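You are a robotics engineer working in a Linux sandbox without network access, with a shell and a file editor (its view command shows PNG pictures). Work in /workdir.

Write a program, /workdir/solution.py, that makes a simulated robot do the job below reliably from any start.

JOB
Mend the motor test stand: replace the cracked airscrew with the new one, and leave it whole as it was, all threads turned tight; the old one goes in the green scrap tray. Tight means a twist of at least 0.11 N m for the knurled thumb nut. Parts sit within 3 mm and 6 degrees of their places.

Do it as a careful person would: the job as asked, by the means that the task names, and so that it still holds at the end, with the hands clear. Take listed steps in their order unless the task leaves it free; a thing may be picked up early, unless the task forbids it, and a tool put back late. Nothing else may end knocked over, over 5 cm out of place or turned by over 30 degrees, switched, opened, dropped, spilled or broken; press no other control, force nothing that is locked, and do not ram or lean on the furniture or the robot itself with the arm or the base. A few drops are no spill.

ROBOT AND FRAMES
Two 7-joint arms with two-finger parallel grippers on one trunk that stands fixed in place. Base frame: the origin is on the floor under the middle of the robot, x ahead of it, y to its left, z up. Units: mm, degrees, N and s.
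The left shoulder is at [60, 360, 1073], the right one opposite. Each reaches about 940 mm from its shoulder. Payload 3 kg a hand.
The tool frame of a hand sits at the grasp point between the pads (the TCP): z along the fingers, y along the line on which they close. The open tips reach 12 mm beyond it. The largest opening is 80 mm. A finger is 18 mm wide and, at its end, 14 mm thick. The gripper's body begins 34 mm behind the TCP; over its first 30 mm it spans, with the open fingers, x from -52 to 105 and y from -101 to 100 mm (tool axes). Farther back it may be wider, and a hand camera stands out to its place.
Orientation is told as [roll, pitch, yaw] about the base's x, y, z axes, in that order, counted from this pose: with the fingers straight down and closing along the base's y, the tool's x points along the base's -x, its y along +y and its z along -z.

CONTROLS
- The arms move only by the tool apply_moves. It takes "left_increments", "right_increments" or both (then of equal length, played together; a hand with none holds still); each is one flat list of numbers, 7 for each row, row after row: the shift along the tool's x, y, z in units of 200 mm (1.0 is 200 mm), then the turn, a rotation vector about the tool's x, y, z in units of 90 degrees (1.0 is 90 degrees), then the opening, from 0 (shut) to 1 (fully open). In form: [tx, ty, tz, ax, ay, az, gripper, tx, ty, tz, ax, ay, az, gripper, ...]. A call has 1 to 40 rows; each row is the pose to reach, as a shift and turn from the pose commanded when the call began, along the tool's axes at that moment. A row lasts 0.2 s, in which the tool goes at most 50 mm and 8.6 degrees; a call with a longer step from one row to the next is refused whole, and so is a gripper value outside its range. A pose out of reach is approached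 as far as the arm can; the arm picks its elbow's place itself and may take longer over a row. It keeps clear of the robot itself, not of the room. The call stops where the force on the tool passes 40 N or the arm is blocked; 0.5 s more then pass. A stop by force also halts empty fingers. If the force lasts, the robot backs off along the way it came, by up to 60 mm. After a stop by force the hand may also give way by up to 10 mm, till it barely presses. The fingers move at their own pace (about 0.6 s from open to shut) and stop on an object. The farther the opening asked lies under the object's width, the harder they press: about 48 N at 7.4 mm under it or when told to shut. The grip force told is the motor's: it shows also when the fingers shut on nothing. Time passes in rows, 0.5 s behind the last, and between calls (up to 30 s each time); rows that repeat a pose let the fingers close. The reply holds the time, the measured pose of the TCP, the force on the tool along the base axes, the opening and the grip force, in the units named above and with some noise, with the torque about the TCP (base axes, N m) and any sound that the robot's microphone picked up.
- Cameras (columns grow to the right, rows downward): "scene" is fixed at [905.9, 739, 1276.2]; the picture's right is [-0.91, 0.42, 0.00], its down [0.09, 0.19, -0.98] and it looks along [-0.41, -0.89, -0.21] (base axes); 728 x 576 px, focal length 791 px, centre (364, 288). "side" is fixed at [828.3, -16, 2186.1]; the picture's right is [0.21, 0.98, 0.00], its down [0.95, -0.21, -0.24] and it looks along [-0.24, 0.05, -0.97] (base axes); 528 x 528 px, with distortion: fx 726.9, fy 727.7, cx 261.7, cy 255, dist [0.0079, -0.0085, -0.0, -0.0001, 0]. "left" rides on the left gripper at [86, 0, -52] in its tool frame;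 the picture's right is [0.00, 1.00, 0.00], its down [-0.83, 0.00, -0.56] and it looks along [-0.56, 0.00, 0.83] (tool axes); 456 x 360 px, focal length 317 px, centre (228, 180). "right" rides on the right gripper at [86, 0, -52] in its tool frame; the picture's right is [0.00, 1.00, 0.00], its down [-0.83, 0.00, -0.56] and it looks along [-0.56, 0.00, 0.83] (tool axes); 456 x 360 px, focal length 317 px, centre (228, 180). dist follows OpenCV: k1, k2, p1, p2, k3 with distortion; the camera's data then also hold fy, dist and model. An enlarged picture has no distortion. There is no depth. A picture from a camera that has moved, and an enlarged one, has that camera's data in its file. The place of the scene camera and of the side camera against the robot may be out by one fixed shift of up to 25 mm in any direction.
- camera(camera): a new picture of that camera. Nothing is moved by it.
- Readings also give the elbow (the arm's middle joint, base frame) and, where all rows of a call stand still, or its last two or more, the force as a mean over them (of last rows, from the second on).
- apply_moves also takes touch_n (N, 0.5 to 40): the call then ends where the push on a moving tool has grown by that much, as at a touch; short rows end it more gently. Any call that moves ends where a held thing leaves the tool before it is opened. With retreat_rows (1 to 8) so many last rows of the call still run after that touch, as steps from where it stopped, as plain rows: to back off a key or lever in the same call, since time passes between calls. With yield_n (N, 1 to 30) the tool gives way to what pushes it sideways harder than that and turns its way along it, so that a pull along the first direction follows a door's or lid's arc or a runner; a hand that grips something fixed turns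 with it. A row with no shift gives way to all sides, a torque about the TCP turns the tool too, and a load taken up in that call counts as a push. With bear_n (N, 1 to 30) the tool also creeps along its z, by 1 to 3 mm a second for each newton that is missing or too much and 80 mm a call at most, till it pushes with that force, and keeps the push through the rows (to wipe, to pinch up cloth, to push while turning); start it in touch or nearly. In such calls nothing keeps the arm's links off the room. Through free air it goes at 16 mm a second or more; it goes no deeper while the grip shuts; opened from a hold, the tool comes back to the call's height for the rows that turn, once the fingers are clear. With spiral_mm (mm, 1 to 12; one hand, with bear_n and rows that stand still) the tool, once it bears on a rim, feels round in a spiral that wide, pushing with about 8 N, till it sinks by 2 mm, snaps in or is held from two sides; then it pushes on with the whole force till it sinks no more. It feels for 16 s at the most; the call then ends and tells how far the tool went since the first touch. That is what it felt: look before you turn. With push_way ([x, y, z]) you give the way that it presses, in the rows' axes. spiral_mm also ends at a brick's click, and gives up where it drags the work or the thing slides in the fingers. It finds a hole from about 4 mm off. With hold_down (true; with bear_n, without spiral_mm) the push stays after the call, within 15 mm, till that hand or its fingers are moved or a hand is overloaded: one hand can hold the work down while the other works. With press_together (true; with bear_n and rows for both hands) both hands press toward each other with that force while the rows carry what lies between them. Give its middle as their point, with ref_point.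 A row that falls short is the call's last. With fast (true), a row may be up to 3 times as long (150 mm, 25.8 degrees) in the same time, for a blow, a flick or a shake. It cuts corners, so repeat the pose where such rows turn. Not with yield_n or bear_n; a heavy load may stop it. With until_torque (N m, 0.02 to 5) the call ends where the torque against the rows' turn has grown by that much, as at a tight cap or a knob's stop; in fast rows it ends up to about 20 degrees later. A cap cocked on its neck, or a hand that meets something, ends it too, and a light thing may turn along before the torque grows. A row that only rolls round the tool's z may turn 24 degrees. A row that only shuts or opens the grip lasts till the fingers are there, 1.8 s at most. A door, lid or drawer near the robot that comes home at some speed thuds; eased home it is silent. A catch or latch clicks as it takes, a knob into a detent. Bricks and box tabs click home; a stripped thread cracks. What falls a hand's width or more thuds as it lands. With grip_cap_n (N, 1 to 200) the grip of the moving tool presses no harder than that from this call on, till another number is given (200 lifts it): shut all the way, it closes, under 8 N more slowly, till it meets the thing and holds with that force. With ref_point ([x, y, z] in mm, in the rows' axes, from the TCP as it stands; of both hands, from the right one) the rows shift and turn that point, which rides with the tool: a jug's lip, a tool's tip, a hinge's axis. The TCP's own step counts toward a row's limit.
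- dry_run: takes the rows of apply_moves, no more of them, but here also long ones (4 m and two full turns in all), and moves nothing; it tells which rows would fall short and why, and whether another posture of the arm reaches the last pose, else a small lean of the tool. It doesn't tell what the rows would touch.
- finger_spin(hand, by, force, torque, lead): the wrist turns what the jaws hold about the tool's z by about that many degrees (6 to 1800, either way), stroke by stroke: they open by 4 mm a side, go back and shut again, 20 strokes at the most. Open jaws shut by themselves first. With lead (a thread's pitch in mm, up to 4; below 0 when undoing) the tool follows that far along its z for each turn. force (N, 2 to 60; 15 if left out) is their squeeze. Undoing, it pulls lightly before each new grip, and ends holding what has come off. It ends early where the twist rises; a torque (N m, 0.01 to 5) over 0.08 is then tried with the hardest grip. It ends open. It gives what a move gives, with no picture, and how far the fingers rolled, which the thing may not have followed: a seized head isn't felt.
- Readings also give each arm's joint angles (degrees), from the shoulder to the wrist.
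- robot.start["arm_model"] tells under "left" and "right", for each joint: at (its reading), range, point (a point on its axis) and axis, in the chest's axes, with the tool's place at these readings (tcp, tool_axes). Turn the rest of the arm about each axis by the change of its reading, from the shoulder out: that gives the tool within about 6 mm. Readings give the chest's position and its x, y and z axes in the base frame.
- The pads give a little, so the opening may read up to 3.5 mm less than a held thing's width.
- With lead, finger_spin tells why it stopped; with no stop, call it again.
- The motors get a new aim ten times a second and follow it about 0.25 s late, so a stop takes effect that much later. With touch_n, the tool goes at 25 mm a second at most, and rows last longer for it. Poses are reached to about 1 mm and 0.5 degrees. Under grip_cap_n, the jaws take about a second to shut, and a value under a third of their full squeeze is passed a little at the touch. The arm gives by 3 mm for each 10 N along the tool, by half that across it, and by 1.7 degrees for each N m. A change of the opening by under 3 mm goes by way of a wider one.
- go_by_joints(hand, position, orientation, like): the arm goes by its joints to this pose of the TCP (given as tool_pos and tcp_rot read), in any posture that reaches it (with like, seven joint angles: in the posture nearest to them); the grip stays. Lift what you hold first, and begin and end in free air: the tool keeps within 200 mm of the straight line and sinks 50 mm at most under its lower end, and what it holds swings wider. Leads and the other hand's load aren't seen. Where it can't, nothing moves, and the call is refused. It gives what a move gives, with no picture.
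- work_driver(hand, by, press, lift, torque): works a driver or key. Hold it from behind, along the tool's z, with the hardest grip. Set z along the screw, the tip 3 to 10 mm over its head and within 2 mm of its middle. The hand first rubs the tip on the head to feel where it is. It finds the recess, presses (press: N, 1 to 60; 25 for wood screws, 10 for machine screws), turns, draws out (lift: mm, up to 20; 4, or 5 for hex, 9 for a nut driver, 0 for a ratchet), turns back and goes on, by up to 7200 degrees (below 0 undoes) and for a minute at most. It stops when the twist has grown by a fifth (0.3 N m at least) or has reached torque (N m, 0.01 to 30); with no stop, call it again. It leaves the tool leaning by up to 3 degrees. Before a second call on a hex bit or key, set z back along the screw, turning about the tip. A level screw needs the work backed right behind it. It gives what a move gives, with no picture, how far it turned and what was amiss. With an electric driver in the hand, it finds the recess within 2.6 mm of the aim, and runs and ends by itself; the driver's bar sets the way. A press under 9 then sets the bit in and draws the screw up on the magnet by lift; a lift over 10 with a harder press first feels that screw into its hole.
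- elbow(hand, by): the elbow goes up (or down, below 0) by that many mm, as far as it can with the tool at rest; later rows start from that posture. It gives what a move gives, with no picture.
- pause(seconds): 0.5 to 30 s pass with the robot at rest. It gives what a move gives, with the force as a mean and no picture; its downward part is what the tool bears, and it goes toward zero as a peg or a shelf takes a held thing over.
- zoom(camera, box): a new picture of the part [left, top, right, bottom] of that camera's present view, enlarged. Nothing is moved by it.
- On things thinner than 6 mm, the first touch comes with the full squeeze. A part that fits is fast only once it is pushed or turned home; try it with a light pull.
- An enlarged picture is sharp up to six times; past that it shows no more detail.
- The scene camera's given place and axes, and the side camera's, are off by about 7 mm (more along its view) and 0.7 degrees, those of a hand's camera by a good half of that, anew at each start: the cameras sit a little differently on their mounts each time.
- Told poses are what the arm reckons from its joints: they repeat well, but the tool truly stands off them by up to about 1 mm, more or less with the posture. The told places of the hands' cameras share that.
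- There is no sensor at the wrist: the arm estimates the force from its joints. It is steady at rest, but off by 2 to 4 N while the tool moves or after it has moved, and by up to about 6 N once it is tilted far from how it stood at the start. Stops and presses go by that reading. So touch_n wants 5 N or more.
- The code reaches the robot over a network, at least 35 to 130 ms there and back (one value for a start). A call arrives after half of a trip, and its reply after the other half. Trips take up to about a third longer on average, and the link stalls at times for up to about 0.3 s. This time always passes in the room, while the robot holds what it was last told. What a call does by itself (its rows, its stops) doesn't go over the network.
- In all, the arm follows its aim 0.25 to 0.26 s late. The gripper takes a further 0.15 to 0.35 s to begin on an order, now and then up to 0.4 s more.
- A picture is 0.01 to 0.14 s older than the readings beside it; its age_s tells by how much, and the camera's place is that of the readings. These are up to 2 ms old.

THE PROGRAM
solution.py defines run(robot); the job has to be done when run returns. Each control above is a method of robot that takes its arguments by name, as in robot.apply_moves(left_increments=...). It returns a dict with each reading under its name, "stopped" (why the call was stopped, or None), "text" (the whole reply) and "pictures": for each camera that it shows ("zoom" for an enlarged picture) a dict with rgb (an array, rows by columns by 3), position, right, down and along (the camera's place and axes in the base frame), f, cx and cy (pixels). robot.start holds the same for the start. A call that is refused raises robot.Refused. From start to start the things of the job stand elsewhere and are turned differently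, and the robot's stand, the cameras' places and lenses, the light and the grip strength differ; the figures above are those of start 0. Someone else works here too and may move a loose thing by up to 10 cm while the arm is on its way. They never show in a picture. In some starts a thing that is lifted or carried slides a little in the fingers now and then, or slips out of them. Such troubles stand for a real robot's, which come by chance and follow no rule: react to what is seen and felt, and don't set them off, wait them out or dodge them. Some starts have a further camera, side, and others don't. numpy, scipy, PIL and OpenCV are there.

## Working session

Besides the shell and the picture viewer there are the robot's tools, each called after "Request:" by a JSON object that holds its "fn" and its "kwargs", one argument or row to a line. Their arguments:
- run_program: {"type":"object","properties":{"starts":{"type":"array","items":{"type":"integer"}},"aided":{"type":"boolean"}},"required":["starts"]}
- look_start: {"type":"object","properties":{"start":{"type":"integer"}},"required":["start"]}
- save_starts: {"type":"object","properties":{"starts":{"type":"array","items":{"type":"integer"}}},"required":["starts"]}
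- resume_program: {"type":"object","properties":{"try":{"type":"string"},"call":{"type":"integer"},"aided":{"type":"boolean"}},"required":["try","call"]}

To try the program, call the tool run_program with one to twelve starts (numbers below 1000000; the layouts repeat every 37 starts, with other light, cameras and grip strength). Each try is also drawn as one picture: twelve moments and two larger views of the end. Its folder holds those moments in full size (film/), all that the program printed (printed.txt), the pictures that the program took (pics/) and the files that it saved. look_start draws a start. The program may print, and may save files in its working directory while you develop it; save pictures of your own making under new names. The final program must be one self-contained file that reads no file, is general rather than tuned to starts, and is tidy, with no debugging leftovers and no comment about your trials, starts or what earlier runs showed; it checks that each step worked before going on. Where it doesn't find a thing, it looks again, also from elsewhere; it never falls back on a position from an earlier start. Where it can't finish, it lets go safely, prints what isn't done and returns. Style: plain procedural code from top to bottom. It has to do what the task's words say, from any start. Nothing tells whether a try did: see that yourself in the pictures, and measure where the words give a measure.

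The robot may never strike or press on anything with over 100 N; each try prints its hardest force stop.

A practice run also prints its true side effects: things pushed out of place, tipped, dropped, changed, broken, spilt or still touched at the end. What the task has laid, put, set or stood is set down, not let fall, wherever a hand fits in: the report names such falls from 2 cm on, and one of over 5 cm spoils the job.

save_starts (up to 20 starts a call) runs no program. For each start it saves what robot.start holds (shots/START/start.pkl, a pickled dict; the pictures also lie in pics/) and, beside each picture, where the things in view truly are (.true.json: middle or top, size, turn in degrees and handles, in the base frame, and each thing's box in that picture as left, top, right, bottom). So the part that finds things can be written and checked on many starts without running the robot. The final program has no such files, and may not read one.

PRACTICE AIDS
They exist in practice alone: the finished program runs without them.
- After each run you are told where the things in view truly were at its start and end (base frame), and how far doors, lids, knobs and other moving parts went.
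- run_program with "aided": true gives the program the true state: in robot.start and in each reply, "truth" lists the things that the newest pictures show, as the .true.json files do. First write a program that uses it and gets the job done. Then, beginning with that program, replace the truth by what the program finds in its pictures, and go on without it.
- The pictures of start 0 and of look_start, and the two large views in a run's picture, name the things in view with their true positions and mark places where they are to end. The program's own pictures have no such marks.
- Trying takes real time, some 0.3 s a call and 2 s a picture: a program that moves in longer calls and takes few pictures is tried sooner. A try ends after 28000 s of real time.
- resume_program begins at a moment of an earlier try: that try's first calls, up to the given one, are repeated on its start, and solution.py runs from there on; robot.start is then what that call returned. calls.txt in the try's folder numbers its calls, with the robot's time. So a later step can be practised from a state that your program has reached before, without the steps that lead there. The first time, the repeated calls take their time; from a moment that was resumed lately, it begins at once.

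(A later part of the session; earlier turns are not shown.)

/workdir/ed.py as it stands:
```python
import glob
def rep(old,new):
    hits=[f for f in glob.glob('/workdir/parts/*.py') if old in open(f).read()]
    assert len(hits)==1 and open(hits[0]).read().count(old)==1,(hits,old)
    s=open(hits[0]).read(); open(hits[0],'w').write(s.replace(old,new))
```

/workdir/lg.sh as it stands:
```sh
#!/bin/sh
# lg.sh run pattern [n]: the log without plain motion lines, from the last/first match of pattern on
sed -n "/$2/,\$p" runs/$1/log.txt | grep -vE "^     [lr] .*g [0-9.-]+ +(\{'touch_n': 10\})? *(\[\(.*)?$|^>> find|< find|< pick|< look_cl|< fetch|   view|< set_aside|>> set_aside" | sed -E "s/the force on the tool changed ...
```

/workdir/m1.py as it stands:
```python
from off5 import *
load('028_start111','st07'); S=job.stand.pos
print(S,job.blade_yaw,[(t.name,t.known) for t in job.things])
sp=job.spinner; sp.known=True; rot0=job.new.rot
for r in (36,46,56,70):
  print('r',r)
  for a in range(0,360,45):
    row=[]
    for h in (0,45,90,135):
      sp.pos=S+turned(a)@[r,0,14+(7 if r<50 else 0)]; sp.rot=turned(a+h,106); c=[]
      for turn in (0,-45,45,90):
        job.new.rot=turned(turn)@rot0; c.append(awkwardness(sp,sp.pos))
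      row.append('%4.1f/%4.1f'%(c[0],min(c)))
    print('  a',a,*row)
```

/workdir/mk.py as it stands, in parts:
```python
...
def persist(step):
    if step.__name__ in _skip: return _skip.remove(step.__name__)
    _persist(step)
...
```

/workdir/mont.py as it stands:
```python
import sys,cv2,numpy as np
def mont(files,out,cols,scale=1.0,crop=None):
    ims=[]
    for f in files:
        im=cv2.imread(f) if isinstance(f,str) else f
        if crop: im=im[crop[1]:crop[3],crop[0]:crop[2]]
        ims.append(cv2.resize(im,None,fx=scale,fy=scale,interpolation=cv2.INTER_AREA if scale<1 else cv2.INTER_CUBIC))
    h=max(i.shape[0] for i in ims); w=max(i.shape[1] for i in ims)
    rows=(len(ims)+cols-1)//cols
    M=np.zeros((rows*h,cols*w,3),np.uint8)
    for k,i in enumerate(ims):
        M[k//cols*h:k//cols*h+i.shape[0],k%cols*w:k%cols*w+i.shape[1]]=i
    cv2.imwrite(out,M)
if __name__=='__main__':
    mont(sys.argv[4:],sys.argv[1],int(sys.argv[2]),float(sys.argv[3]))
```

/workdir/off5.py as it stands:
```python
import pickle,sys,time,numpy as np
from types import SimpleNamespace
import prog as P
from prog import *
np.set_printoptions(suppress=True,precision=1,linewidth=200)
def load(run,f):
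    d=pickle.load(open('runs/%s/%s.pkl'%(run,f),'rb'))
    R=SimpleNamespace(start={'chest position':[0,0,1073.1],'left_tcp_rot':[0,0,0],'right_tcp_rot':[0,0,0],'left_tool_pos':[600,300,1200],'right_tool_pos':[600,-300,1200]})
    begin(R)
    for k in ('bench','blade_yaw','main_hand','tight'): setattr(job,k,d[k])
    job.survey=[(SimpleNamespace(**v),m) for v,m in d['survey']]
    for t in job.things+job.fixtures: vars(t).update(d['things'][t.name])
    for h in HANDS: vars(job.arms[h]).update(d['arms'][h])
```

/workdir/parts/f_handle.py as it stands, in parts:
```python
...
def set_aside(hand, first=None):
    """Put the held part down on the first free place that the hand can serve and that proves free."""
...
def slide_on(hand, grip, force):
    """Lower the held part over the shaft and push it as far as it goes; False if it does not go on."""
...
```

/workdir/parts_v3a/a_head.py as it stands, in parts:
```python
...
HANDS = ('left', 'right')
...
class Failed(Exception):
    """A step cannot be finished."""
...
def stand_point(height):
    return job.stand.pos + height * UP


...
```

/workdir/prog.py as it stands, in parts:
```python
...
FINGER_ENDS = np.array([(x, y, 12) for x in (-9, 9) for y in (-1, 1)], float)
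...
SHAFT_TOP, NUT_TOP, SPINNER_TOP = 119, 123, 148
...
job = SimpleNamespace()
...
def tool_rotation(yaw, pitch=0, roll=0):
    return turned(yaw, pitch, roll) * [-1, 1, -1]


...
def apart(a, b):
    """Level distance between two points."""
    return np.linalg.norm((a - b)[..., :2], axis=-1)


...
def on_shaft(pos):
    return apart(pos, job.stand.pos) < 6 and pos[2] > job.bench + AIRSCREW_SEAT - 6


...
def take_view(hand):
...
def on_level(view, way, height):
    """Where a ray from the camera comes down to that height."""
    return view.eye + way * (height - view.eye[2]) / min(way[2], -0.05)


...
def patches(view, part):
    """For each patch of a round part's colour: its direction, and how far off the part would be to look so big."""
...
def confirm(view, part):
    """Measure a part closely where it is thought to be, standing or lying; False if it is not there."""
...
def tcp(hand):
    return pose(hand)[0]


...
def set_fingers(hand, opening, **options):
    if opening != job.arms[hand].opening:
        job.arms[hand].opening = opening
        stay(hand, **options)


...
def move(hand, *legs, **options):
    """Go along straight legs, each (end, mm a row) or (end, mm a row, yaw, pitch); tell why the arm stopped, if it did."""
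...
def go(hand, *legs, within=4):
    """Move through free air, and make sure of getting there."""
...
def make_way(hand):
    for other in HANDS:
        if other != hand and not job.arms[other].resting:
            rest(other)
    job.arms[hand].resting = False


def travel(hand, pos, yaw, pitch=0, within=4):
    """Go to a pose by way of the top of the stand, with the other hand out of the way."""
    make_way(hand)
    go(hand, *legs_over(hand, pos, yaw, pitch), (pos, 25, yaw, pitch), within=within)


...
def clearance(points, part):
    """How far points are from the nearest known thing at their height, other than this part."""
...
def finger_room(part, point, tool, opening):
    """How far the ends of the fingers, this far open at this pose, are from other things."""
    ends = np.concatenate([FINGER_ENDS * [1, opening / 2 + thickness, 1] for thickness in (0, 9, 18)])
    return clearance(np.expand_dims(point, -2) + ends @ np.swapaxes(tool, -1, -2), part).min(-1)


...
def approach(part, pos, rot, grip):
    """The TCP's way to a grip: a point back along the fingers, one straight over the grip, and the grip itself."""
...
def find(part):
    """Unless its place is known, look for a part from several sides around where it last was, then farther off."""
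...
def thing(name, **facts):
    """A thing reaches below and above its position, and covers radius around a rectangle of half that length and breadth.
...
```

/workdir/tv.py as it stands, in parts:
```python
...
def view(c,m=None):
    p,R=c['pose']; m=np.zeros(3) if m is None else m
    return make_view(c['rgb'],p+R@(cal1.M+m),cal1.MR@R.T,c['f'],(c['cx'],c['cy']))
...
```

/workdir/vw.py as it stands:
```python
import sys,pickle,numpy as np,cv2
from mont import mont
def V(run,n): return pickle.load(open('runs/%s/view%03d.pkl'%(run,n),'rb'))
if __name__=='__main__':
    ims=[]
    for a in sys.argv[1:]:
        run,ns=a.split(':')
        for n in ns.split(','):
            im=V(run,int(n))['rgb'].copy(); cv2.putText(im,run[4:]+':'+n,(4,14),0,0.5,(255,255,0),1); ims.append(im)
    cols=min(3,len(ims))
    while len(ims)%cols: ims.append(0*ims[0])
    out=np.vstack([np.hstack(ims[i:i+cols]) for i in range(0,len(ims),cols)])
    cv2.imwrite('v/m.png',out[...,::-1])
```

View /workdir/v/m.png

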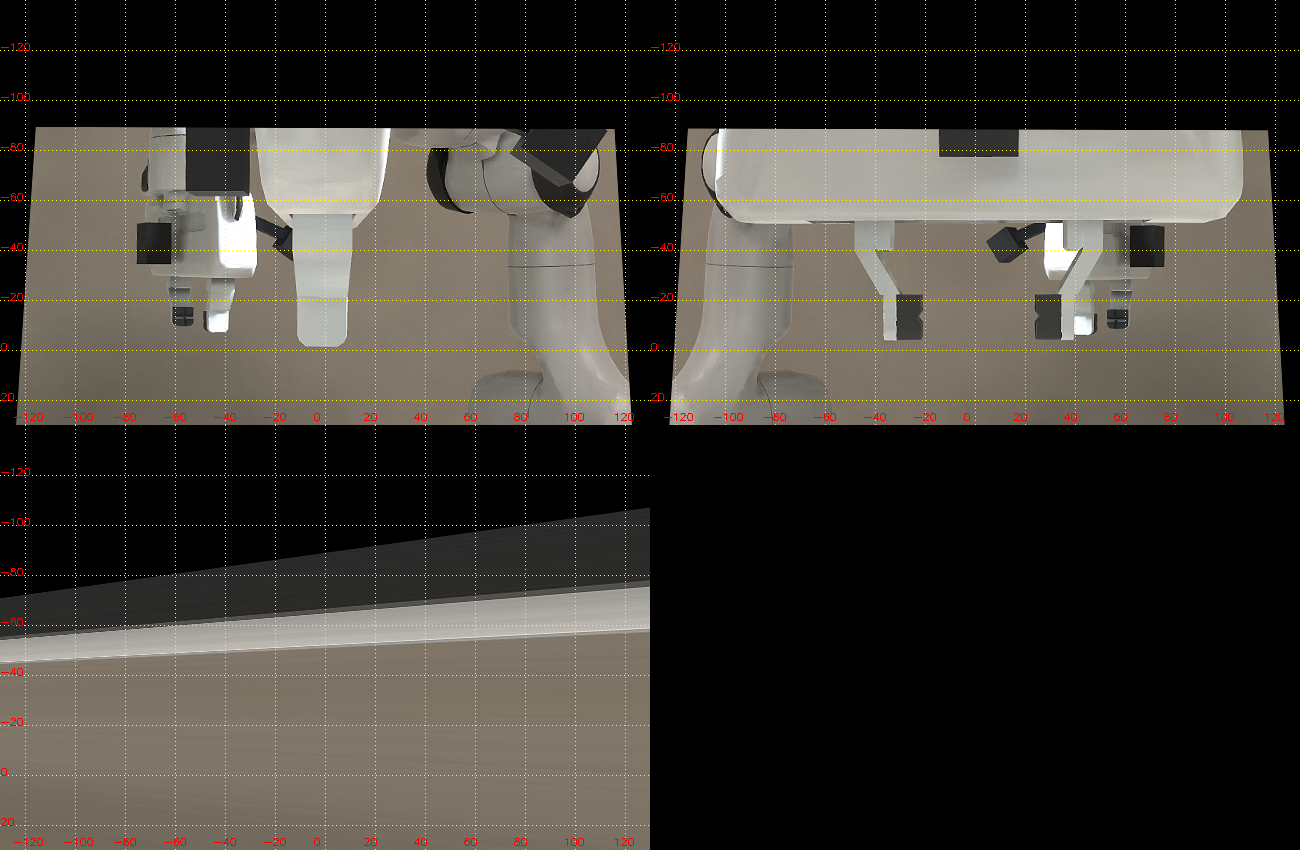

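```bash
cd /workdir; python3 - <<'E'
from ed import rep
rep('''HAND_FRONT = np.array([(x, y, -34) for x in (-32, 0, 32) for y in range(-100, 101, 20)]
                      + [(x, y, -34) for x in (-52, 55, 80, 105) for y in (-20, 20)], float)
''','''HAND_FRONT = np.array([(x, y, z) for x, z in [(-26, -55), (-17, -34), (17, -34), (26, -55)] for y in range(-100, 101, 20)]
                      + [(x, y, z) for x, z in [(-53, -46), (50, -70), (75, -64), (100, -51), (113, -73)] for y in (-18, 0, 18)])
''')
rep('''def unit(vector):''','''def span(part, skew):
    """How wide a part is for fingers that come round it so far from square."""
    return part.width * np.cos(np.radians(skew)) + 2 * part.above * np.sin(np.radians(abs(skew)))


def unit(vector):''')
rep('''skews = (0, -30, 30) if is_lying''','''skews = range(-60, 91, 30) if is_lying''')
rep('''    ends = np.concatenate([FINGER_ENDS * [1, opening / 2 + thickness, 1] for thickness in (0, 9, 18)])
    return clearance(np.expand_dims(point, -2) + ends @ np.swapaxes(tool, -1, -2), part).min(-1)
''','''    ends = np.concatenate([FINGER_ENDS * [1, thickness, 1] for thickness in (0.1, 9, 18)])
    ends = ends + np.multiply.outer(opening / 2, np.sign(ends) * [0, 1, 0])
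    return clearance(np.expand_dims(point, -2) + ends @ np.swapaxes(tool, -1, -2), part).min(-1)
''')
rep('finger_room(part, point, tool, part.width + 7)','finger_room(part, point, tool, span(part, ways.skew) + 7)')
rep('''    cramped = (any(apart(place, part.pos) < 10 for place, _, _ in part.bad_grips)
               or finger_room(part, point, tool_rotation(grip.yaw, grip.pitch), part.width + 18) < 2) and not on_shaft(part.pos)
    set_fingers(hand, part.width + (7 if cramped else 18) + abs(grip.skew) / 3)
''','''    width = span(part, grip.skew)
    cramped = (any(apart(place, part.pos) < 10 for place, _, _ in part.bad_grips)
               or finger_room(part, point, tool_rotation(grip.yaw, grip.pitch), width + 18) < 2)
    set_fingers(hand, width + (7 if cramped and not on_shaft(part.pos) else 18))
''')
rep('''    set_fingers(hand, part.width - 9, grip_cap_n=40)
    if not -3.5 < job.reply[hand + '_opening'] - part.width < 3.5 + abs(grip.skew) / 2:
        set_fingers(hand, part.width + 12)
''','''    least, most = part.width - abs(grip.skew) / 7, span(part, grip.skew)
    set_fingers(hand, max(least - 9, 0), grip_cap_n=40)
    if not least - 3.5 < job.reply[hand + '_opening'] < most + 3.5:
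        set_fingers(hand, most + 12)
''')
rep("abs(ways.skew) / 15","np.sqrt(abs(ways.skew)) / 3")
rep('''    job.fixtures = [job.peg, job.stand, thing('foot', radius=52, above=7), thing('motor', radius=21, above=SHAFT_TOP)]''',
'''    job.fixtures = [job.peg, job.stand, thing('foot', radius=52, above=7), thing('motor', radius=18, above=98),
                    thing('shaft', radius=10, above=SHAFT_TOP)]''')
rep('''    for way, distance in patches(view, part):
        middle = on_level(view, way, job.bench + part.radius)
        if 0.6 < distance / np.linalg.norm(middle - view.eye) < 1.8 and apart(middle, job.stand.pos) < 400:
''','''    for (way, distance), (level, extent) in itertools.product(patches(view, part), [(0, 400), (job.stand.above, 40)]):
        middle = on_level(view, way, job.bench + level + part.radius)
        if 0.6 < distance / np.linalg.norm(middle - view.eye) < 1.8 and apart(middle, job.stand.pos) < extent:
''')
rep('''on the shaft, or standing or lying behind a patch of its colour."""''','''on the shaft, or behind a patch of its colour on the bench or on top of the post."""''')
E
cat parts/*.py > prog.py
sed -i "s/for t in job.things+job.fixtures: vars(t).update(d\['things'\]\[t.name\])/for t in job.things+job.fixtures: vars(t).update(d['things'].get(t.name,d['things']['motor']))/" off5.py
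sed -i "s/vars(t).update(d\['things'\]\[t.name\])/vars(t).update(d['things'].get(t.name,d['things']['motor']))/" mk.py
sed -i 's/for r in (36,46,56,70)/for r in (28,36,46,56,70)/' m1.py; time python3 m1.py
```

```text
[610.1 155.  867.9] 115.38888896008332 [('cracked airscrew', True), ('new airscrew', True), ('spinner', False), ('thumb nut', True), ('scrap tray', np.True_)]
r 28
  a 0  9.8/ 9.8  9.2/ 9.2 10.5/10.5 20.0/12.8
  a 45  8.3/ 8.3 10.4/ 9.9 20.0/10.7 20.0/20.0
  a 90 11.5/ 9.7 20.0/10.3 20.0/10.8 20.0/12.2
  a 135 11.4/ 8.5 10.1/ 9.1 10.6/10.6 12.4/12.4
  a 180  9.1/ 8.5  9.4/ 9.4 10.7/10.7 20.0/12.1
  a 225  8.5/ 8.5 10.7/ 9.1 20.0/10.3 20.0/12.2
  a 270 11.7/ 8.2 20.0/ 9.3 20.0/10.2 20.0/20.0
  a 315 11.5/ 9.0 11.7/10.2 10.8/10.8 12.5/12.5
r 36
  a 0  9.3/ 9.3  8.4/ 7.9 10.0/10.0 20.0/12.3
  a 45  7.9/ 7.9  7.5/ 7.5 20.0/10.3 20.0/20.0
  a 90 10.5/ 9.7 20.0/ 7.7 20.0/ 9.8 20.0/11.8
  a 135 10.8/ 7.8  9.1/ 7.8 10.0/ 9.6 11.9/11.9
  a 180  8.0/ 7.6  8.1/ 7.6 10.0/10.0 20.0/11.9
  a 225  8.1/ 8.1  8.0/ 8.0 20.0/ 9.8 20.0/11.8
  a 270 11.0/ 7.5 20.0/ 7.7 20.0/ 9.8 20.0/20.0
  a 315 10.9/ 8.5 11.1/ 7.3 10.2/10.2 11.8/11.8
r 46
  a 0  4.0/ 3.2  4.6/ 4.6  9.7/ 9.7 20.0/11.6
  a 45  3.3/ 3.3  5.1/ 5.1 20.0/ 9.6 20.0/20.0
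  a 90  9.7/ 3.7  8.0/ 5.1 20.0/ 9.5 20.0/11.3
  a 135 10.4/ 2.7  8.1/ 4.6  9.6/ 9.6 11.5/11.5
  a 180  3.1/ 2.8  4.6/ 4.6  9.4/ 9.4 20.0/11.4
  a 225  3.2/ 3.2  5.6/ 4.7 20.0/ 9.1 20.0/11.3
  a 270 10.6/ 3.6 20.0/ 5.4 20.0/ 9.8 20.0/12.4
  a 315 11.6/ 3.3 10.7/ 5.3 10.9/10.9 11.4/11.4
r 56
  a 0  3.8/ 3.3  5.1/ 5.1  7.6/ 7.6 20.0/20.0
  a 45  2.5/ 2.5  4.5/ 4.5 12.1/ 7.5 20.0/20.0
  a 90  9.2/ 2.1  6.7/ 4.7 20.0/ 7.2 20.0/20.0
  a 135 10.2/ 1.8  7.5/ 4.0 10.3/ 7.7 20.0/20.0
  a 180  2.1/ 2.1  4.0/ 4.0  7.8/ 7.8 20.0/20.0
  a 225  2.5/ 2.5  5.1/ 4.5 11.9/ 7.5 20.0/20.0
  a 270 11.1/ 3.8  8.0/ 6.0 20.0/ 8.5 20.0/20.0
  a 315 11.5/ 3.2 20.0/ 5.1 10.7/ 7.5 20.0/20.0
r 70
  a 0  2.1/ 1.8  2.4/ 2.4  4.2/ 4.2  5.5/ 3.6
  a 45  1.3/ 1.3  3.6/ 2.3  4.9/ 4.0  3.8/ 3.8
  a 90  3.8/ 0.8  4.6/ 2.0 20.0/ 3.7 20.0/ 3.7
  a 135  3.7/ 0.9  4.1/ 2.1  5.1/ 4.2 20.0/ 3.6
  a 180  1.3/ 1.3  2.6/ 2.6  4.4/ 4.4  5.5/ 4.1
  a 225  1.5/ 1.5  3.6/ 2.9  4.8/ 4.1  4.0/ 4.0
  a 270 11.2/ 2.0 20.0/ 2.7 20.0/ 4.7 20.0/ 4.3
  a 315 11.1/ 2.1 20.0/ 2.4 10.3/ 4.3 20.0/ 4.4
real	1m44.087s
user	1m5.319s
sys	0m8.449s
```

```bash
cd /workdir; python3 - <<'E'
from ed import rep
rep("leans=range(-120, 121, 5), period=360","leans=range(-180, 180, 5), period=360")
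E
cat parts/*.py > prog.py; sed -i 's/for r in (28,36,46,56,70)/for r in (30,44,60)/; s/range(0,360,45)/range(0,360,60)/' m1.py; python3 m1.py & (for g in "0 8 7" ; do python3 o4.py $g 2>&1 | cut -c1-260 ; done) > o4.out; wait; cat o4.out; python3 mk.py 028_start111 st07 fit_spinner
```

```text
[610.1 155.  867.9] 115.38888896008332 [('cracked airscrew', True), ('new airscrew', True), ('spinner', False), ('thumb nut', True), ('scrap tray', np.True_)]
r 30
  a 0  9.7/ 9.7  9.1/ 9.1 10.4/10.4  9.9/ 9.9
  a 60  9.7/ 7.9 10.8/ 9.5  9.1/ 6.9  7.9/ 7.9
  a 120 20.0/ 9.8 11.6/ 8.1 20.0/10.4 12.3/ 8.2
  a 180  8.7/ 8.2  9.3/ 9.3  7.8/ 7.4 10.4/ 8.7
  a 240 10.1/ 7.8 11.1/ 8.1  8.9/ 6.9  8.2/ 8.2
  a 300 20.0/ 7.2 20.0/10.0 20.0/ 6.3 20.0/ 8.0
r 44
  a 0  4.7/ 3.7  4.8/ 4.8  7.3/ 6.6  5.2/ 5.2
  a 60  4.2/ 3.4  5.7/ 5.2  6.6/ 5.7  5.0/ 5.0
  a 120 12.0/ 3.5 11.1/ 5.2 11.2/ 5.8 11.8/ 5.3
  a 180  3.5/ 3.2  4.8/ 4.8  5.8/ 5.5  5.3/ 4.7
  a 240  4.5/ 3.2  6.2/ 5.2  6.8/ 5.7  5.6/ 5.6
  a 300 20.0/ 2.9 11.1/ 5.6 20.0/ 5.3 11.8/ 5.1
r 60
  a 0  3.0/ 2.6  4.4/ 4.4  5.9/ 5.9  5.0/ 4.0
  a 60  1.7/ 1.3  4.9/ 3.3  4.9/ 4.5  4.3/ 3.6
  a 120 12.2/ 1.5 20.0/ 3.1 11.4/ 4.7 12.3/ 3.6
  a 180  1.8/ 1.8  3.6/ 3.6  5.0/ 5.0  4.3/ 3.8
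  a 240  2.4/ 1.7  5.7/ 3.5  5.7/ 4.7  4.6/ 4.0
  a 300 20.0/ 2.4 20.0/ 4.3 20.0/ 5.5 20.0/ 4.4
0 [610 155] l [  87 -233] [ 50 110] [ 20 160] l y-65 p0>y0 p0 c0.0 | l y0 p0>y-65 p0 c1.3 | l y-80 p0>y-80 p0 c0.0 | l y-155 p0>y-155 p0 c0.1 | 21.9
8 [760 155] l [  86 -209] [ 50 110] [ 20 160] [ l y-65 p0>y-90 p0 c0.0 [-120 -180] 90 ] r y90 p20>y181 p20 c2.1 | l y0 p0>y-65 p0 c1.3 | l y-80 p0>y-80 p0 c0.0 | l y-155 p0>y-155 p0 c0.1 | 14.2
7 [710 105] l [   0 -251] [ 50 110] [ 20 160] l y-65 p-15>y5 p-15 c0.3 | l y0 p0>y-65 p0 c1.3 | l y-80 p0>y-80 p0 c0.0 | l y-155 p0>y-155 p0 c0.1 | 16.4
resume 028_start111 call ['118'] t 594.7
```

Request:
{"fn": "resume_program", "kwargs": {
  "try": "028_start111",
  "call": 118,
  "aided": true
}}

```text
start 111: the program ran to its end; ended at 726 s after 28 calls; force stops 0; side effects: none; picture: runs/030_start111/film.png
truly, at the start (base frame, mm): new airscrew middle [600.0, 20.0, 890.0], turned 0.0 degrees; spinner middle [610.0, 155.0, 998.0], turned -90.0 degrees; cracked airscrew middle [610.0, 155.0, 971.0], turned -65.0 degrees; green scrap tray top [697.0, -78.0, 872.0], turned -90.0 degrees; stick cell middle [535.0, 360.0, 906.0], turned -90.0 degrees; stick cell middle [535.0, 392.0, 906.0], turned 0.0 degrees; stick cell middle [535.0, 424.0, 906.0], turned -90.0 degrees; stick cell middle [535.0, 456.0, 906.0], turned 90.0 degrees; scrap tray middle [697.0, -78.0, 880.0], turned -90.0 degrees; brass wool ball middle [770.0, 160.0, 888.0], turned -90.0 degrees; stick cell middle [535.0, 488.0, 906.0], turned 0.0 degrees; speed controller board middle [790.0, 340.0, 882.0], turned -90.0 degrees
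truly, at the end (base frame, mm): new airscrew middle [610.0, 154.0, 971.0], turned -109.0 degrees; knurled thumb nut middle [610.0, 155.0, 985.0], turned -138.0 degrees; spinner middle [583.0, 179.0, 890.0], turned -100.0 degrees; cracked airscrew middle [687.0, -78.0, 877.0], turned 0.0 degrees; green scrap tray top [697.0, -78.0, 872.0], turned -90.0 degrees; stick cell middle [535.0, 424.0, 906.0], turned -90.0 degrees; stick cell middle [535.0, 456.0, 906.0], turned 90.0 degrees; stick cell middle [535.0, 392.0, 906.0], turned 0.0 degrees; stick cell middle [535.0, 488.0, 906.0], turned 0.0 degrees; stick cell middle [535.0, 360.0, 906.0], turned -90.0 degrees; field pack plug middle [535.0, 556.0, 900.0], turned -90.0 degrees; field pack lead middle [568.0, 586.0, 903.0]; balance lead middle [536.0, 638.0, 894.0]; field pack middle [665.0, 655.0, 882.0], turned 180.0 degrees; nut driver middle [755.0, 470.0, 877.0], turned 180.0 degrees; speed controller board middle [790.0, 340.0, 882.0], turned -90.0 degrees
truly, parts that move: temperature dial turns from 0 (shut) to 240 (open) degrees: 0 at the start, 0 to 0 on the way, 0 at the end; fume fan switch turns from -12 (shut) to 12 (open) degrees: -12 at the start, -12 to -12 on the way, -12 at the end; fan rotor turns from 0 (shut) to 360 (open) degrees: 0 at the start, 0 to 0 on the way, 0 at the end
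Stopped: the right arm does not get to [ 556.  198. 1045.]. Not done: push the spinner on.
t 725.9 real 263 views 5
```

```bash
cd /workdir; sed -n '/< swing_airscrew/,$p' runs/030_start111/log.txt | cut -c1-250 | tail -24
```

```text
STATE 2 fit_spinner 670.4
>> fit_spinner
>> find new airscrew
     l 675.0 [504.4, 163.7, 1098.3] [0.3, 0.2, -5.2] F [1.5, 1.0, -0.2] j3,-12,19 o 35.6 g 0.0   
     l 677.2 [504.5, 163.7, 1098.2] [0.3, 0.2, -5.3] F [1.2, 0.9, 0.1] j3,-12,19 o 80.0 g 0.0   
   view 4 left
     l 681.0 [618.4, 260.4, 1097.7] [0.2, 0.0, -94.6] F [-0.1, 0.3, -0.4] j1,2,8 o 80.0 g 0.1   
   view 5 left
  < spot (view4,view5) new airscrew -> True @[611.1 154.3 971.4] R(-108.1,1.00)
   truth [610. 154. 971.] rel [ -0.1  -1.  103.1] -109.0 tilt 0
  < find -> None @[611.1 154.3 971.4] R(-108.1,1.00)
>> find spinner
  < find -> None @[578.6 177.9 894.1] R(18.0,-0.28)
>> fetch spinner ([610.1 155.  990.9],R(-0.0,1.00))
>> uncover spinner
  < uncover -> False @[578.6 177.9 894.1] R(18.0,-0.28)
  < stopover spinner ([610.1 155.  990.9],R(-0.0,1.00)) -> (16.50,{hand=right cost=11.79 pick=G(y138 p49 l155 s-60 c6.55) put=G(y180 p49 l155 s-60 c5.13)},([570.1 275.  881.9],R(60.0,-0.28))) @[578.6 177.9 894.1] R(18.0,-0.28)
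>> pick spinner {hand=right cost=11.79 pick=G(y138 p49 l155 s-60 c6.55) put=G(y180 p49 l155 s-60 c5.13)}
     l 714.9 [431.0, 430.8, 1092.0] [-0.3, 0.0, -0.3] F [0.7, 0.6, 0.7] j-15,-31,3 o 80.0 g 0.1   
     r 719.3 [546.5, 149.7, 1048.5] [0.0, 45.3, 127.2] F [-1.5, -0.4, 1.5] j47,41,15 o 44.8 g 0.1   
     r 720.1 [546.5, 149.6, 1048.4] [-0.2, 45.3, 127.1] F [-1.7, -0.1, 1.7] j47,41,15 o 44.8 g 0.1   
     r 720.9 [546.5, 149.6, 1048.5] [-0.2, 45.3, 127.1] F [-1.4, -0.2, 1.9] j47,41,15 o 44.8 g 0.1   
     r 725.9 [431.2, -430.2, 1092.0] [-0.1, 0.0, 0.3] F [-1.5, 0.9, 1.6] j0,-31,-10 o 44.8 g 0.0   
END [610.1 155.  867.9] 115.38888896008332 {'left': array([ 88.6,   2.8, -56.6]), 'right': array([ 87. ,   0.9, -49.9])}
```

```bash
cd /workdir; for d in runs/028_start* runs/02[0-7]_start*; do python3 - $d <<'E'
import re,sys,os
f=sys.argv[1]+'/log.txt'
if os.path.exists(f):
    L=[(m[1],float(m[2]),int(m[3]),int(m[4]),int(m[5])) for m in re.finditer(r'^ +([lr]) ([\d.]+) .* j(-?\d+),(-?\d+),(-?\d+)',open(f).read(),re.M)]
    b=[x for x in L if abs(x[2])>75]
    if b: print(sys.argv[1],len(b),len(L),b[0],b[-1])
E
done; python3 -c "
import pickle
s=pickle.load(open('shots/0/start.pkl','rb'))
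for h in ('left','right'): print([j['range'] for j in s['arm_model'][h]['joints']] if 'joints' in s['arm_model'][h] else s['arm_model'][h])
" | cut -c1-600
```

```text
runs/027_start10 1 32 ('l', 934.5, 120, 43, -138) ('l', 934.5, 120, 43, -138)
{'at': [3.31, 4.94, 4.31, 82.04, -0.33, 93.01, 7.57], 'range': [[-164.0, 164.0], [-99.0, 99.0], [-164.0, 164.0], [6.0, 174.0], [-164.0, 164.0], [-33.0, 179.0], [-209.0, 119.0]], 'point': [[60.0, 360.0, 0.0], [60.0, 360.0, 0.0], [87.1, 358.4, 314.8], [168.6, 347.5, 307.8], [544.4, 298.0, 410.5], [544.4, 298.0, 410.5], [631.7, 286.3, 303.5]], 'axis': [[0.0, 0.0, -1.0], [0.0577, 0.9983, 0.0], [-0.0859, 0.005, -0.9963], [0.1324, 0.9912, -0.0065], [-0.9898, 0.1319, -0.053], [0.1321, 0.9912, -0.0007], [-0.0004, 0.0008, 1.0]], 'slides': [False, False, False, False, False, False, False], 'tcp': [631.7
{'at': [14.93, 3.54, 5.11, 92.46, -0.31, 84.01, 20.06], 'range': [[-164.0, 164.0], [-99.0, 99.0], [-164.0, 164.0], [6.0, 174.0], [-164.0, 164.0], [-33.0, 179.0], [-209.0, 119.0]], 'point': [[60.0, -360.0, 0.0], [60.0, -360.0, 0.0], [78.8, -355.0, 315.4], [156.2, -326.7, 310.3], [523.2, -193.2, 352.3], [523.2, -193.2, 352.3], [605.8, -163.0, 245.4]], 'axis': [[0.0, 0.0, 1.0], [-0.2577, 0.9662, 0.0], [0.0596, 0.0159, 0.9981], [-0.3425, 0.9395, 0.0055], [0.9342, 0.3412, -0.1042], [-0.343, 0.9393, 0.0001], [0.0001, 0.0001, -1.0]], 'slides': [False, False, False, False, False, False, False], 'tcp':
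```

```bash
cd /workdir; python3 - <<'E'
from ed import rep
rep('''class Slipped(Exception):''','''class Blocked(Failed):
    """An arm does not get where it was sent."""


class Slipped(Exception):''')
rep("raise Failed(f'the {hand} arm was stopped: {stop}')","raise Blocked(f'the {hand} arm was stopped: {stop}')")
rep("raise Failed(f'the {hand} arm does not get to {end.round()}')","raise Blocked(f'the {hand} arm does not get to {end.round()}')")
rep("raise Failed(f'the {hand} arm does not get to {pos.round()}')","raise Blocked(f'the {hand} arm does not get to {pos.round()}')")
rep('''def look_closely(hand, part, grip):
    """Bring the open hand just over a part and look; True if it lies where it was thought to be."""
    aim, bore, back = part.pos, part.rot[:, 2], approach(part, part.pos, part.rot, grip)[0]
    make_way(hand)
''','''def aim_at(hand, part, place, grip):
    """Note the grip that the hand is going for, to be ruled out if the arm does not get there."""
    make_way(hand)
    job.aim = part, (place, hand, grip)


def look_closely(hand, part, grip):
    """Bring the open hand just over a part and look; True if it lies where it was thought to be."""
    aim, bore, back = part.pos, part.rot[:, 2], approach(part, part.pos, part.rot, grip)[0]
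    aim_at(hand, part, aim, grip)
''')
rep('''        part.bad_grips.append((aim, hand, grip))
        return False
    if not confirm''','''        part.bad_grips.append((aim, hand, grip))
        return False
    go(hand, (back, 5))
    if not confirm''')
rep('''    stop = move(hand, (back, 5, grip.yaw, grip.pitch), (over, 5), (point, 4), touch_n=10)
    if stop and np.linalg.norm(tcp(hand) - point) > 4:''','''    move(hand, (back, 5, grip.yaw, grip.pitch), (over, 5), (point, 4), touch_n=10)
    if np.linalg.norm(tcp(hand) - point) > 4:''')
rep('''    travel(hand, back, grip.yaw, grip.pitch)
    stop = move''','''    aim_at(hand, part, pos, grip)
    travel(hand, back, grip.yaw, grip.pitch)
    stop = move''')
rep('''    if not stop or np.linalg.norm(tcp(hand) - point) > 9:
        go(hand, (back, 10))''','''    if not stop or np.linalg.norm(tcp(hand) - point) > 9:
        go(hand, (back, 10))''')
rep('''    arm, pitch = job.arms[hand], grip.pitch
    for _ in range(3):
''','''    arm, pitch = job.arms[hand], grip.pitch
    aim_at(hand, arm.held, stand_point(arm.held.seat), grip)
    for _ in range(3):
''')
rep('''    hand, grip = plan.hand, plan.put
    travel(''','''    hand, grip = plan.hand, plan.put
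    aim_at(hand, old, tray.pos + bed, grip)
    travel(''')
rep('''    tray.known = False
    set_aside(hand)
    return False
''','''    tray.known = False
    return False
''')
rep('''not slide_on(hand, plan.put, 10):
        set_aside(hand)
        return False''','''not slide_on(hand, plan.put, 10):
        return False''')
rep('''        if not plan:
            return False
        if not slide_on(plan.hand, plan.put, 8):
            set_aside(plan.hand)
            return False
''','''        if not plan or not slide_on(plan.hand, plan.put, 8):
            return False
''')
rep('''        set_aside(plan.hand)
        persist(fit_nut)
''','''        persist(fit_nut)
''')
rep('''    if not slide_on(plan.hand, plan.put, 14):
        set_aside(plan.hand)
''','''    if not slide_on(plan.hand, plan.put, 14):
''')
rep('''    """Do a step until its own check passes, picking up again whatever slips."""
    for _ in range(16):
        try:
            if step():
                return
        except Slipped as slip:
            print(f'The {slip} slipped from the fingers.')
    raise Failed('it did not work in sixteen goes')
''','''    """Do a step until its own check passes, each time from empty hands, and in another way if an arm was blocked."""
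    for _ in range(GOES):
        try:
            for hand in HANDS:
                if job.arms[hand].held:
                    set_aside(hand)
            if step():
                return
        except Slipped as slip:
            print(f'The {slip} slipped from the fingers.')
        except Blocked as trouble:
            if not job.aim:
                raise
            print(f'Trying another way: {trouble}.')
            (part, grip), job.aim = job.aim, None
            part.bad_grips += [grip] * 4
    raise Failed(f'it did not work in {GOES} goes')
''')
rep('''    job.robot, job.reply, job.heard, job.tight = robot, robot.start, '', False
''','''    job.robot, job.reply, job.heard, job.tight, job.aim = robot, robot.start, '', False, None
''')
rep('''
job = SimpleNamespace()''','''GOES = 24                               # at one step, before it is given up

job = SimpleNamespace()''')
E
sed -n '/^def look_closely/,/^def reach_down/p' parts/f_handle.py; sed -n 45,54p parts/a_head.py; python3 mk.py 030_start111 st02 fit_spinner
```

```text
def look_closely(hand, part, grip):
    """Bring the open hand just over a part and look; True if it lies where it was thought to be."""
    aim, bore, back = part.pos, part.rot[:, 2], approach(part, part.pos, part.rot, grip)[0]
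    aim_at(hand, part, aim, grip)
    job.arms[hand].opening = part.width + 18
    legs = legs_over(hand, back, grip.yaw, grip.pitch)
    if legs:
        go(hand, *legs)
    if move(hand, (back, 5, grip.yaw, grip.pitch), touch_n=10):
        part.bad_grips.append((aim, hand, grip))
        return False
    go(hand, (back, 5))
    if not confirm(take_view(hand), part):
        part.decoys.append(aim)
        part.bad_grips.append((aim, hand, grip))
    return part.known and np.linalg.norm(part.pos - aim) < 5 and part.rot[:, 2] @ bore > 0.95


def reach_down(hand, part, grip):
job = SimpleNamespace()


class Failed(Exception):
    """A step cannot be finished."""


class Blocked(Failed):
    """An arm does not get where it was sent."""

resume 030_start111 call ['136'] t 670.4
```

```bash
cd /workdir; python3 - <<'E'
from ed import rep
rep('''    if move(hand, (back, 5, grip.yaw, grip.pitch), touch_n=10):
        part.bad_grips.append((aim, hand, grip))
        return False
    go(hand, (back, 5))
''','''    if move(hand, (back, 5, grip.yaw, grip.pitch), touch_n=10) or np.linalg.norm(tcp(hand) - back) > 4:
        part.bad_grips.append((aim, hand, grip))
        return False
''')
E
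python3 mk.py 030_start111 st02 fit_spinner
```

```text
resume 030_start111 call ['136'] t 670.4
```

Request:
{"fn": "resume_program", "kwargs": {
  "try": "030_start111",
  "call": 136,
  "aided": true
}}

```text
start 111: the program ran to its end; ended at 1065 s after 82 calls; force stops 0; side effects: none; picture: runs/031_start111/film.png
truly, at the start (base frame, mm): new airscrew middle [600.0, 20.0, 890.0], turned 0.0 degrees; spinner middle [610.0, 155.0, 998.0], turned -90.0 degrees; cracked airscrew middle [610.0, 155.0, 971.0], turned -65.0 degrees; green scrap tray top [697.0, -78.0, 872.0], turned -90.0 degrees; stick cell middle [535.0, 360.0, 906.0], turned -90.0 degrees; stick cell middle [535.0, 392.0, 906.0], turned 0.0 degrees; stick cell middle [535.0, 424.0, 906.0], turned -90.0 degrees; stick cell middle [535.0, 456.0, 906.0], turned 90.0 degrees; scrap tray middle [697.0, -78.0, 880.0], turned -90.0 degrees; brass wool ball middle [770.0, 160.0, 888.0], turned -90.0 degrees; stick cell middle [535.0, 488.0, 906.0], turned 0.0 degrees; speed controller board middle [790.0, 340.0, 882.0], turned -90.0 degrees
truly, at the end (base frame, mm): new airscrew middle [610.0, 154.0, 971.0], turned -109.0 degrees; knurled thumb nut middle [610.0, 155.0, 985.0], turned -138.0 degrees; spinner middle [583.0, 179.0, 890.0], turned -100.0 degrees; cracked airscrew middle [687.0, -78.0, 877.0], turned 0.0 degrees; green scrap tray top [697.0, -78.0, 872.0], turned -90.0 degrees; stick cell middle [535.0, 424.0, 906.0], turned -90.0 degrees; stick cell middle [535.0, 456.0, 906.0], turned 90.0 degrees; stick cell middle [535.0, 392.0, 906.0], turned 0.0 degrees; stick cell middle [535.0, 488.0, 906.0], turned 0.0 degrees; stick cell middle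 [535.0, 360.0, 906.0], turned -90.0 degrees; field pack plug middle [535.0, 556.0, 900.0], turned -90.0 degrees; field pack lead middle [568.0, 586.0, 903.0]; balance lead middle [536.0, 638.0, 894.0]; field pack middle [665.0, 655.0, 882.0], turned 180.0 degrees; nut driver middle [755.0, 470.0, 877.0], turned 180.0 degrees; speed controller board middle [790.0, 340.0, 882.0], turned -90.0 degrees
truly, parts that move: temperature dial turns from 0 (shut) to 240 (open) degrees: 0 at the start, 0 to 0 on the way, 0 at the end; fume fan switch turns from -12 (shut) to 12 (open) degrees: -12 at the start, -12 to -12 on the way, -12 at the end; fan rotor turns from 0 (shut) to 360 (open) degrees: 0 at the start, 0 to 0 on the way, 0 at the end; soldering station switch turns from -12 (shut) to 12 (open) degrees: -12 at the start, -12 to -12 on the way, -12 at the end
Trying another way: the right arm does not get to [ 556.  198. 1045.].
Stopped: the spinner is not to be found. Not done: push the spinner on.
t 1064.9 real 803 views 28
```

```bash
cd /workdir; ./lg.sh 031_start111 "STATE 2" 64 210
```

```text
STATE 2 fit_spinner 721.0
>> fit_spinner
>> fetch spinner ([610.1 155.  990.9],R(-0.0,1.00))
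>> uncover spinner
  < uncover -> False @[578.6 177.9 894.1] R(18.0,-0.28)
  < stopover spinner ([610.1 155.  990.9],R(-0.0,1.00)) -> (17.27,{hand=left cost=12.81 pick=G(y-192 p34 l140 s-30 c8.62) put=G(y-180 p34 l140 s-30 c4.17)},([610.1 295.  881.9],R(30.0,-0.28))) @[578.6 177.9 894
>> pick spinner {hand=left cost=12.81 pick=G(y-192 p34 l140 s-30 c8.62) put=G(y-180 p34 l140 s-30 c4.17)}
  < confirm view3 spinner -> False @[578.6 177.9 894.1] R(18.0,-0.28)
  < fit_spinner -> False
STATE 3 fit_spinner 768.0
>> fit_spinner
  < spot (view4,view5) spinner -> True @[578.1 177.7 893.1] R(20.4,-0.28)
   truth [583. 179. 890.] rel [-27.1  24.   22.1] -100.0 tilt 105
>> fetch spinner ([610.1 155.  990.9],R(-0.0,1.00))
>> uncover spinner
  < uncover -> False @[578.1 177.7 893.1] R(20.4,-0.28)
  < stopover spinner ([610.1 155.  990.9],R(-0.0,1.00)) -> (16.39,{hand=right cost=11.66 pick=G(y140 p34 l140 s-60 c6.82) put=G(y180 p34 l140 s-60 c4.74)},([570.1 275.  881.9],R(60.0,-0.28))) @[578.1 177.7 893.
>> pick spinner {hand=right cost=11.66 pick=G(y140 p34 l140 s-60 c6.82) put=G(y180 p34 l140 s-60 c4.74)}
  < confirm view6 spinner -> False @[578.1 177.7 893.1] R(20.4,-0.28)
  < fit_spinner -> False
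STATE 4 fit_spinner 826.3
>> fit_spinner
  < spot (view7,view8) spinner -> True @[578.2 177.3 892.5] R(20.2,-0.28)
   truth [583. 179. 890.] rel [-27.1  24.   22.1] -100.0 tilt 105
>> fetch spinner ([610.1 155.  990.9],R(-0.0,1.00))
>> uncover spinner
  < uncover -> False @[578.2 177.3 892.5] R(20.2,-0.28)
  < stopover spinner ([610.1 155.  990.9],R(-0.0,1.00)) -> (18.17,{hand=right cost=13.71 pick=G(y170 p34 l140 s-30 c9.27) put=G(y180 p34 l140 s-30 c4.42)},([610.1 295.  881.9],R(30.0,-0.28))) @[578.2 177.3 892.
>> pick spinner {hand=right cost=13.71 pick=G(y170 p34 l140 s-30 c9.27) put=G(y180 p34 l140 s-30 c4.42)}
  < confirm view9 spinner -> False @[578.2 177.3 892.5] R(20.2,-0.28)
  < fit_spinner -> False
STATE 5 fit_spinner 884.9
>> fit_spinner
  < spot (view10,view11) spinner -> True @[578.2 177.6 893.2] R(21.0,-0.28)
   truth [583. 179. 890.] rel [-27.1  24.   22.1] -100.0 tilt 105
>> fetch spinner ([610.1 155.  990.9],R(-0.0,1.00))
>> uncover spinner
  < uncover -> False @[578.2 177.6 893.2] R(21.0,-0.28)
  < stopover spinner ([610.1 155.  990.9],R(-0.0,1.00)) -> (18.22,{hand=right cost=13.49 pick=G(y141 p34 l140 s-60 c8.65) put=G(y180 p34 l140 s-60 c4.74)},([570.1 275.  881.9],R(60.0,-0.28))) @[578.2 177.6 893.
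>> pick spinner {hand=right cost=13.49 pick=G(y141 p34 l140 s-60 c8.65) put=G(y180 p34 l140 s-60 c4.74)}
  < confirm view12 spinner -> False @[578.2 177.6 893.2] R(21.0,-0.28)
  < fit_spinner -> False
STATE 6 fit_spinner 943.9
>> fit_spinner
  < spot (view13,view14) spinner -> False @[578.2 177.6 893.2] R(21.0,-0.28)
   truth [583. 179. 890.] rel [-27.1  24.   22.1] -100.0 tilt 105
  < spot (view14,view13) spinner -> False @[578.2 177.6 893.2] R(21.0,-0.28)
   truth [583. 179. 890.] rel [-27.1  24.   22.1] -100.0 tilt 105
  < spot (view14,view15) spinner -> False @[578.2 177.6 893.2] R(21.0,-0.28)
   truth [583. 179. 890.] rel [-27.1  24.   22.1] -100.0 tilt 105
  < spot (view15,view14) spinner -> False @[578.2 177.6 893.2] R(21.0,-0.28)
   truth [583. 179. 890.] rel [-27.1  24.   22.1] -100.0 tilt 105
  < spot (view15,view16) spinner -> False @[578.2 177.6 893.2] R(21.0,-0.28)
   truth [583. 179. 890.] rel [-27.1  24.   22.1] -100.0 tilt 105
  < spot (view16,view15) spinner -> False @[578.2 177.6 893.2] R(21.0,-0.28)
   truth [583. 179. 890.] rel [-27.1  24.   22.1] -100.0 tilt 105
  < spot (view17,view18) spinner -> False @[578.2 177.6 893.2] R(21.0,-0.28)
   truth [583. 179. 890.] rel [-27.1  24.   22.1] -100.0 tilt 105
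  < spot (view18,view17) spinner -> False @[578.2 177.6 893.2] R(21.0,-0.28)
   truth [583. 179. 890.] rel [-27.1  24.   22.1] -100.0 tilt 105
  < spot (view18,view19) spinner -> False @[578.2 177.6 893.2] R(21.0,-0.28)
   truth [583. 179. 890.] rel [-27.1  24.   22.1] -100.0 tilt 105
  < spot (view19,view18) spinner -> False @[578.2 177.6 893.2] R(21.0,-0.28)
   truth [583. 179. 890.] rel [-27.1  24.   22.1] -100.0 tilt 105
```

```bash
cd /workdir; python3 vw.py 031_start111:3,6,9,13,14,15
```

```text
(no output)
```

View /workdir/v/m.png

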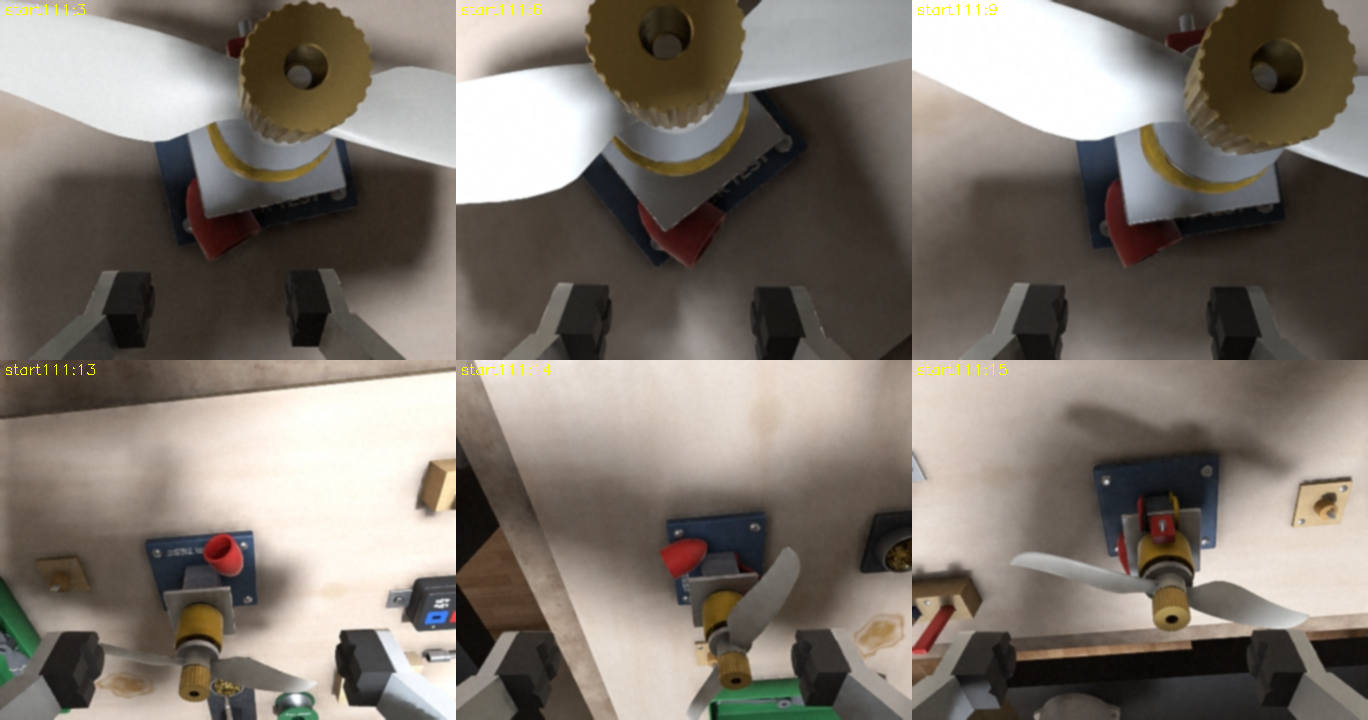

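```bash
cd /workdir; python3 - <<'E'
from ed import rep
rep('''    if not confirm(take_view(hand), part):
        part.decoys.append(aim)
        part.bad_grips.append((aim, hand, grip))
    return part.known and np.linalg.norm(part.pos - aim) < 5 and part.rot[:, 2] @ bore > 0.95
''','''    view = take_view(hand)
    if confirm(view, part):
        return np.linalg.norm(part.pos - aim) < 5 and part.rot[:, 2] @ bore > 0.95
    part.decoys.append(aim)
    hidden = clearance(np.linspace(aim, view.eye, 20)[4:], part).min() < 4
    if not hidden:
        part.bad_grips.append((aim, hand, grip))
    return hidden
''')
rep('''    """Bring the open hand just over a part and look; True if it lies where it was thought to be."""''',
'''    """Bring the open hand just over a part and look; True if it is where it was last seen, or that place is hidden."""''')
rep('''    raise Failed(f'the {part.name} is not to be found')
''','''    if not part.decoys:
        raise Failed(f'the {part.name} is not to be found')
    part.decoys = []
    find(part)
''')
E
python3 mk.py 031_start111 st02 fit_spinner
```

```text
resume 031_start111 call ['145'] t 721.0
```

Request:
{"fn": "resume_program", "kwargs": {
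  "try": "031_start111",
  "call": 145,
  "aided": true
}}

```text
start 111: the program ran to its end; ended at 1072 s after 81 calls; force stops 0; side effects: none; picture: runs/032_start111/film.png
truly, at the start (base frame, mm): new airscrew middle [600.0, 20.0, 890.0], turned 0.0 degrees; spinner middle [610.0, 155.0, 998.0], turned -90.0 degrees; cracked airscrew middle [610.0, 155.0, 971.0], turned -65.0 degrees; green scrap tray top [697.0, -78.0, 872.0], turned -90.0 degrees; stick cell middle [535.0, 360.0, 906.0], turned -90.0 degrees; stick cell middle [535.0, 392.0, 906.0], turned 0.0 degrees; stick cell middle [535.0, 424.0, 906.0], turned -90.0 degrees; stick cell middle [535.0, 456.0, 906.0], turned 90.0 degrees; scrap tray middle [697.0, -78.0, 880.0], turned -90.0 degrees; brass wool ball middle [770.0, 160.0, 888.0], turned -90.0 degrees; stick cell middle [535.0, 488.0, 906.0], turned 0.0 degrees; speed controller board middle [790.0, 340.0, 882.0], turned -90.0 degrees
truly, at the end (base frame, mm): new airscrew middle [610.0, 154.0, 971.0], turned -66.0 degrees; knurled thumb nut middle [610.0, 155.0, 984.0], turned -117.0 degrees; spinner middle [610.0, 155.0, 998.0], turned 25.0 degrees; cracked airscrew middle [687.0, -78.0, 877.0], turned 0.0 degrees; green scrap tray top [697.0, -78.0, 872.0], turned -90.0 degrees; stick cell middle [535.0, 424.0, 906.0], turned -90.0 degrees; stick cell middle [535.0, 456.0, 906.0], turned 90.0 degrees; stick cell middle [535.0, 392.0, 906.0], turned 0.0 degrees; stick cell middle [535.0, 488.0, 906.0], turned 0.0 degrees; stick cell middle [535.0, 360.0, 906.0], turned -90.0 degrees; stick cell middle [535.0, 520.0, 906.0], turned -90.0 degrees; field pack plug middle [535.0, 556.0, 900.0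], turned -90.0 degrees; field pack lead middle [568.0, 586.0, 903.0]; balance lead middle [536.0, 638.0, 894.0]; field pack middle [665.0, 655.0, 882.0], turned 180.0 degrees; nut driver middle [755.0, 470.0, 877.0], turned 180.0 degrees
Trying another way: the right arm does not get to [ 556.  198. 1045.].
The spinner slipped from the fingers.
The stand is mended.
t 1072.2 real 698 views 14
```

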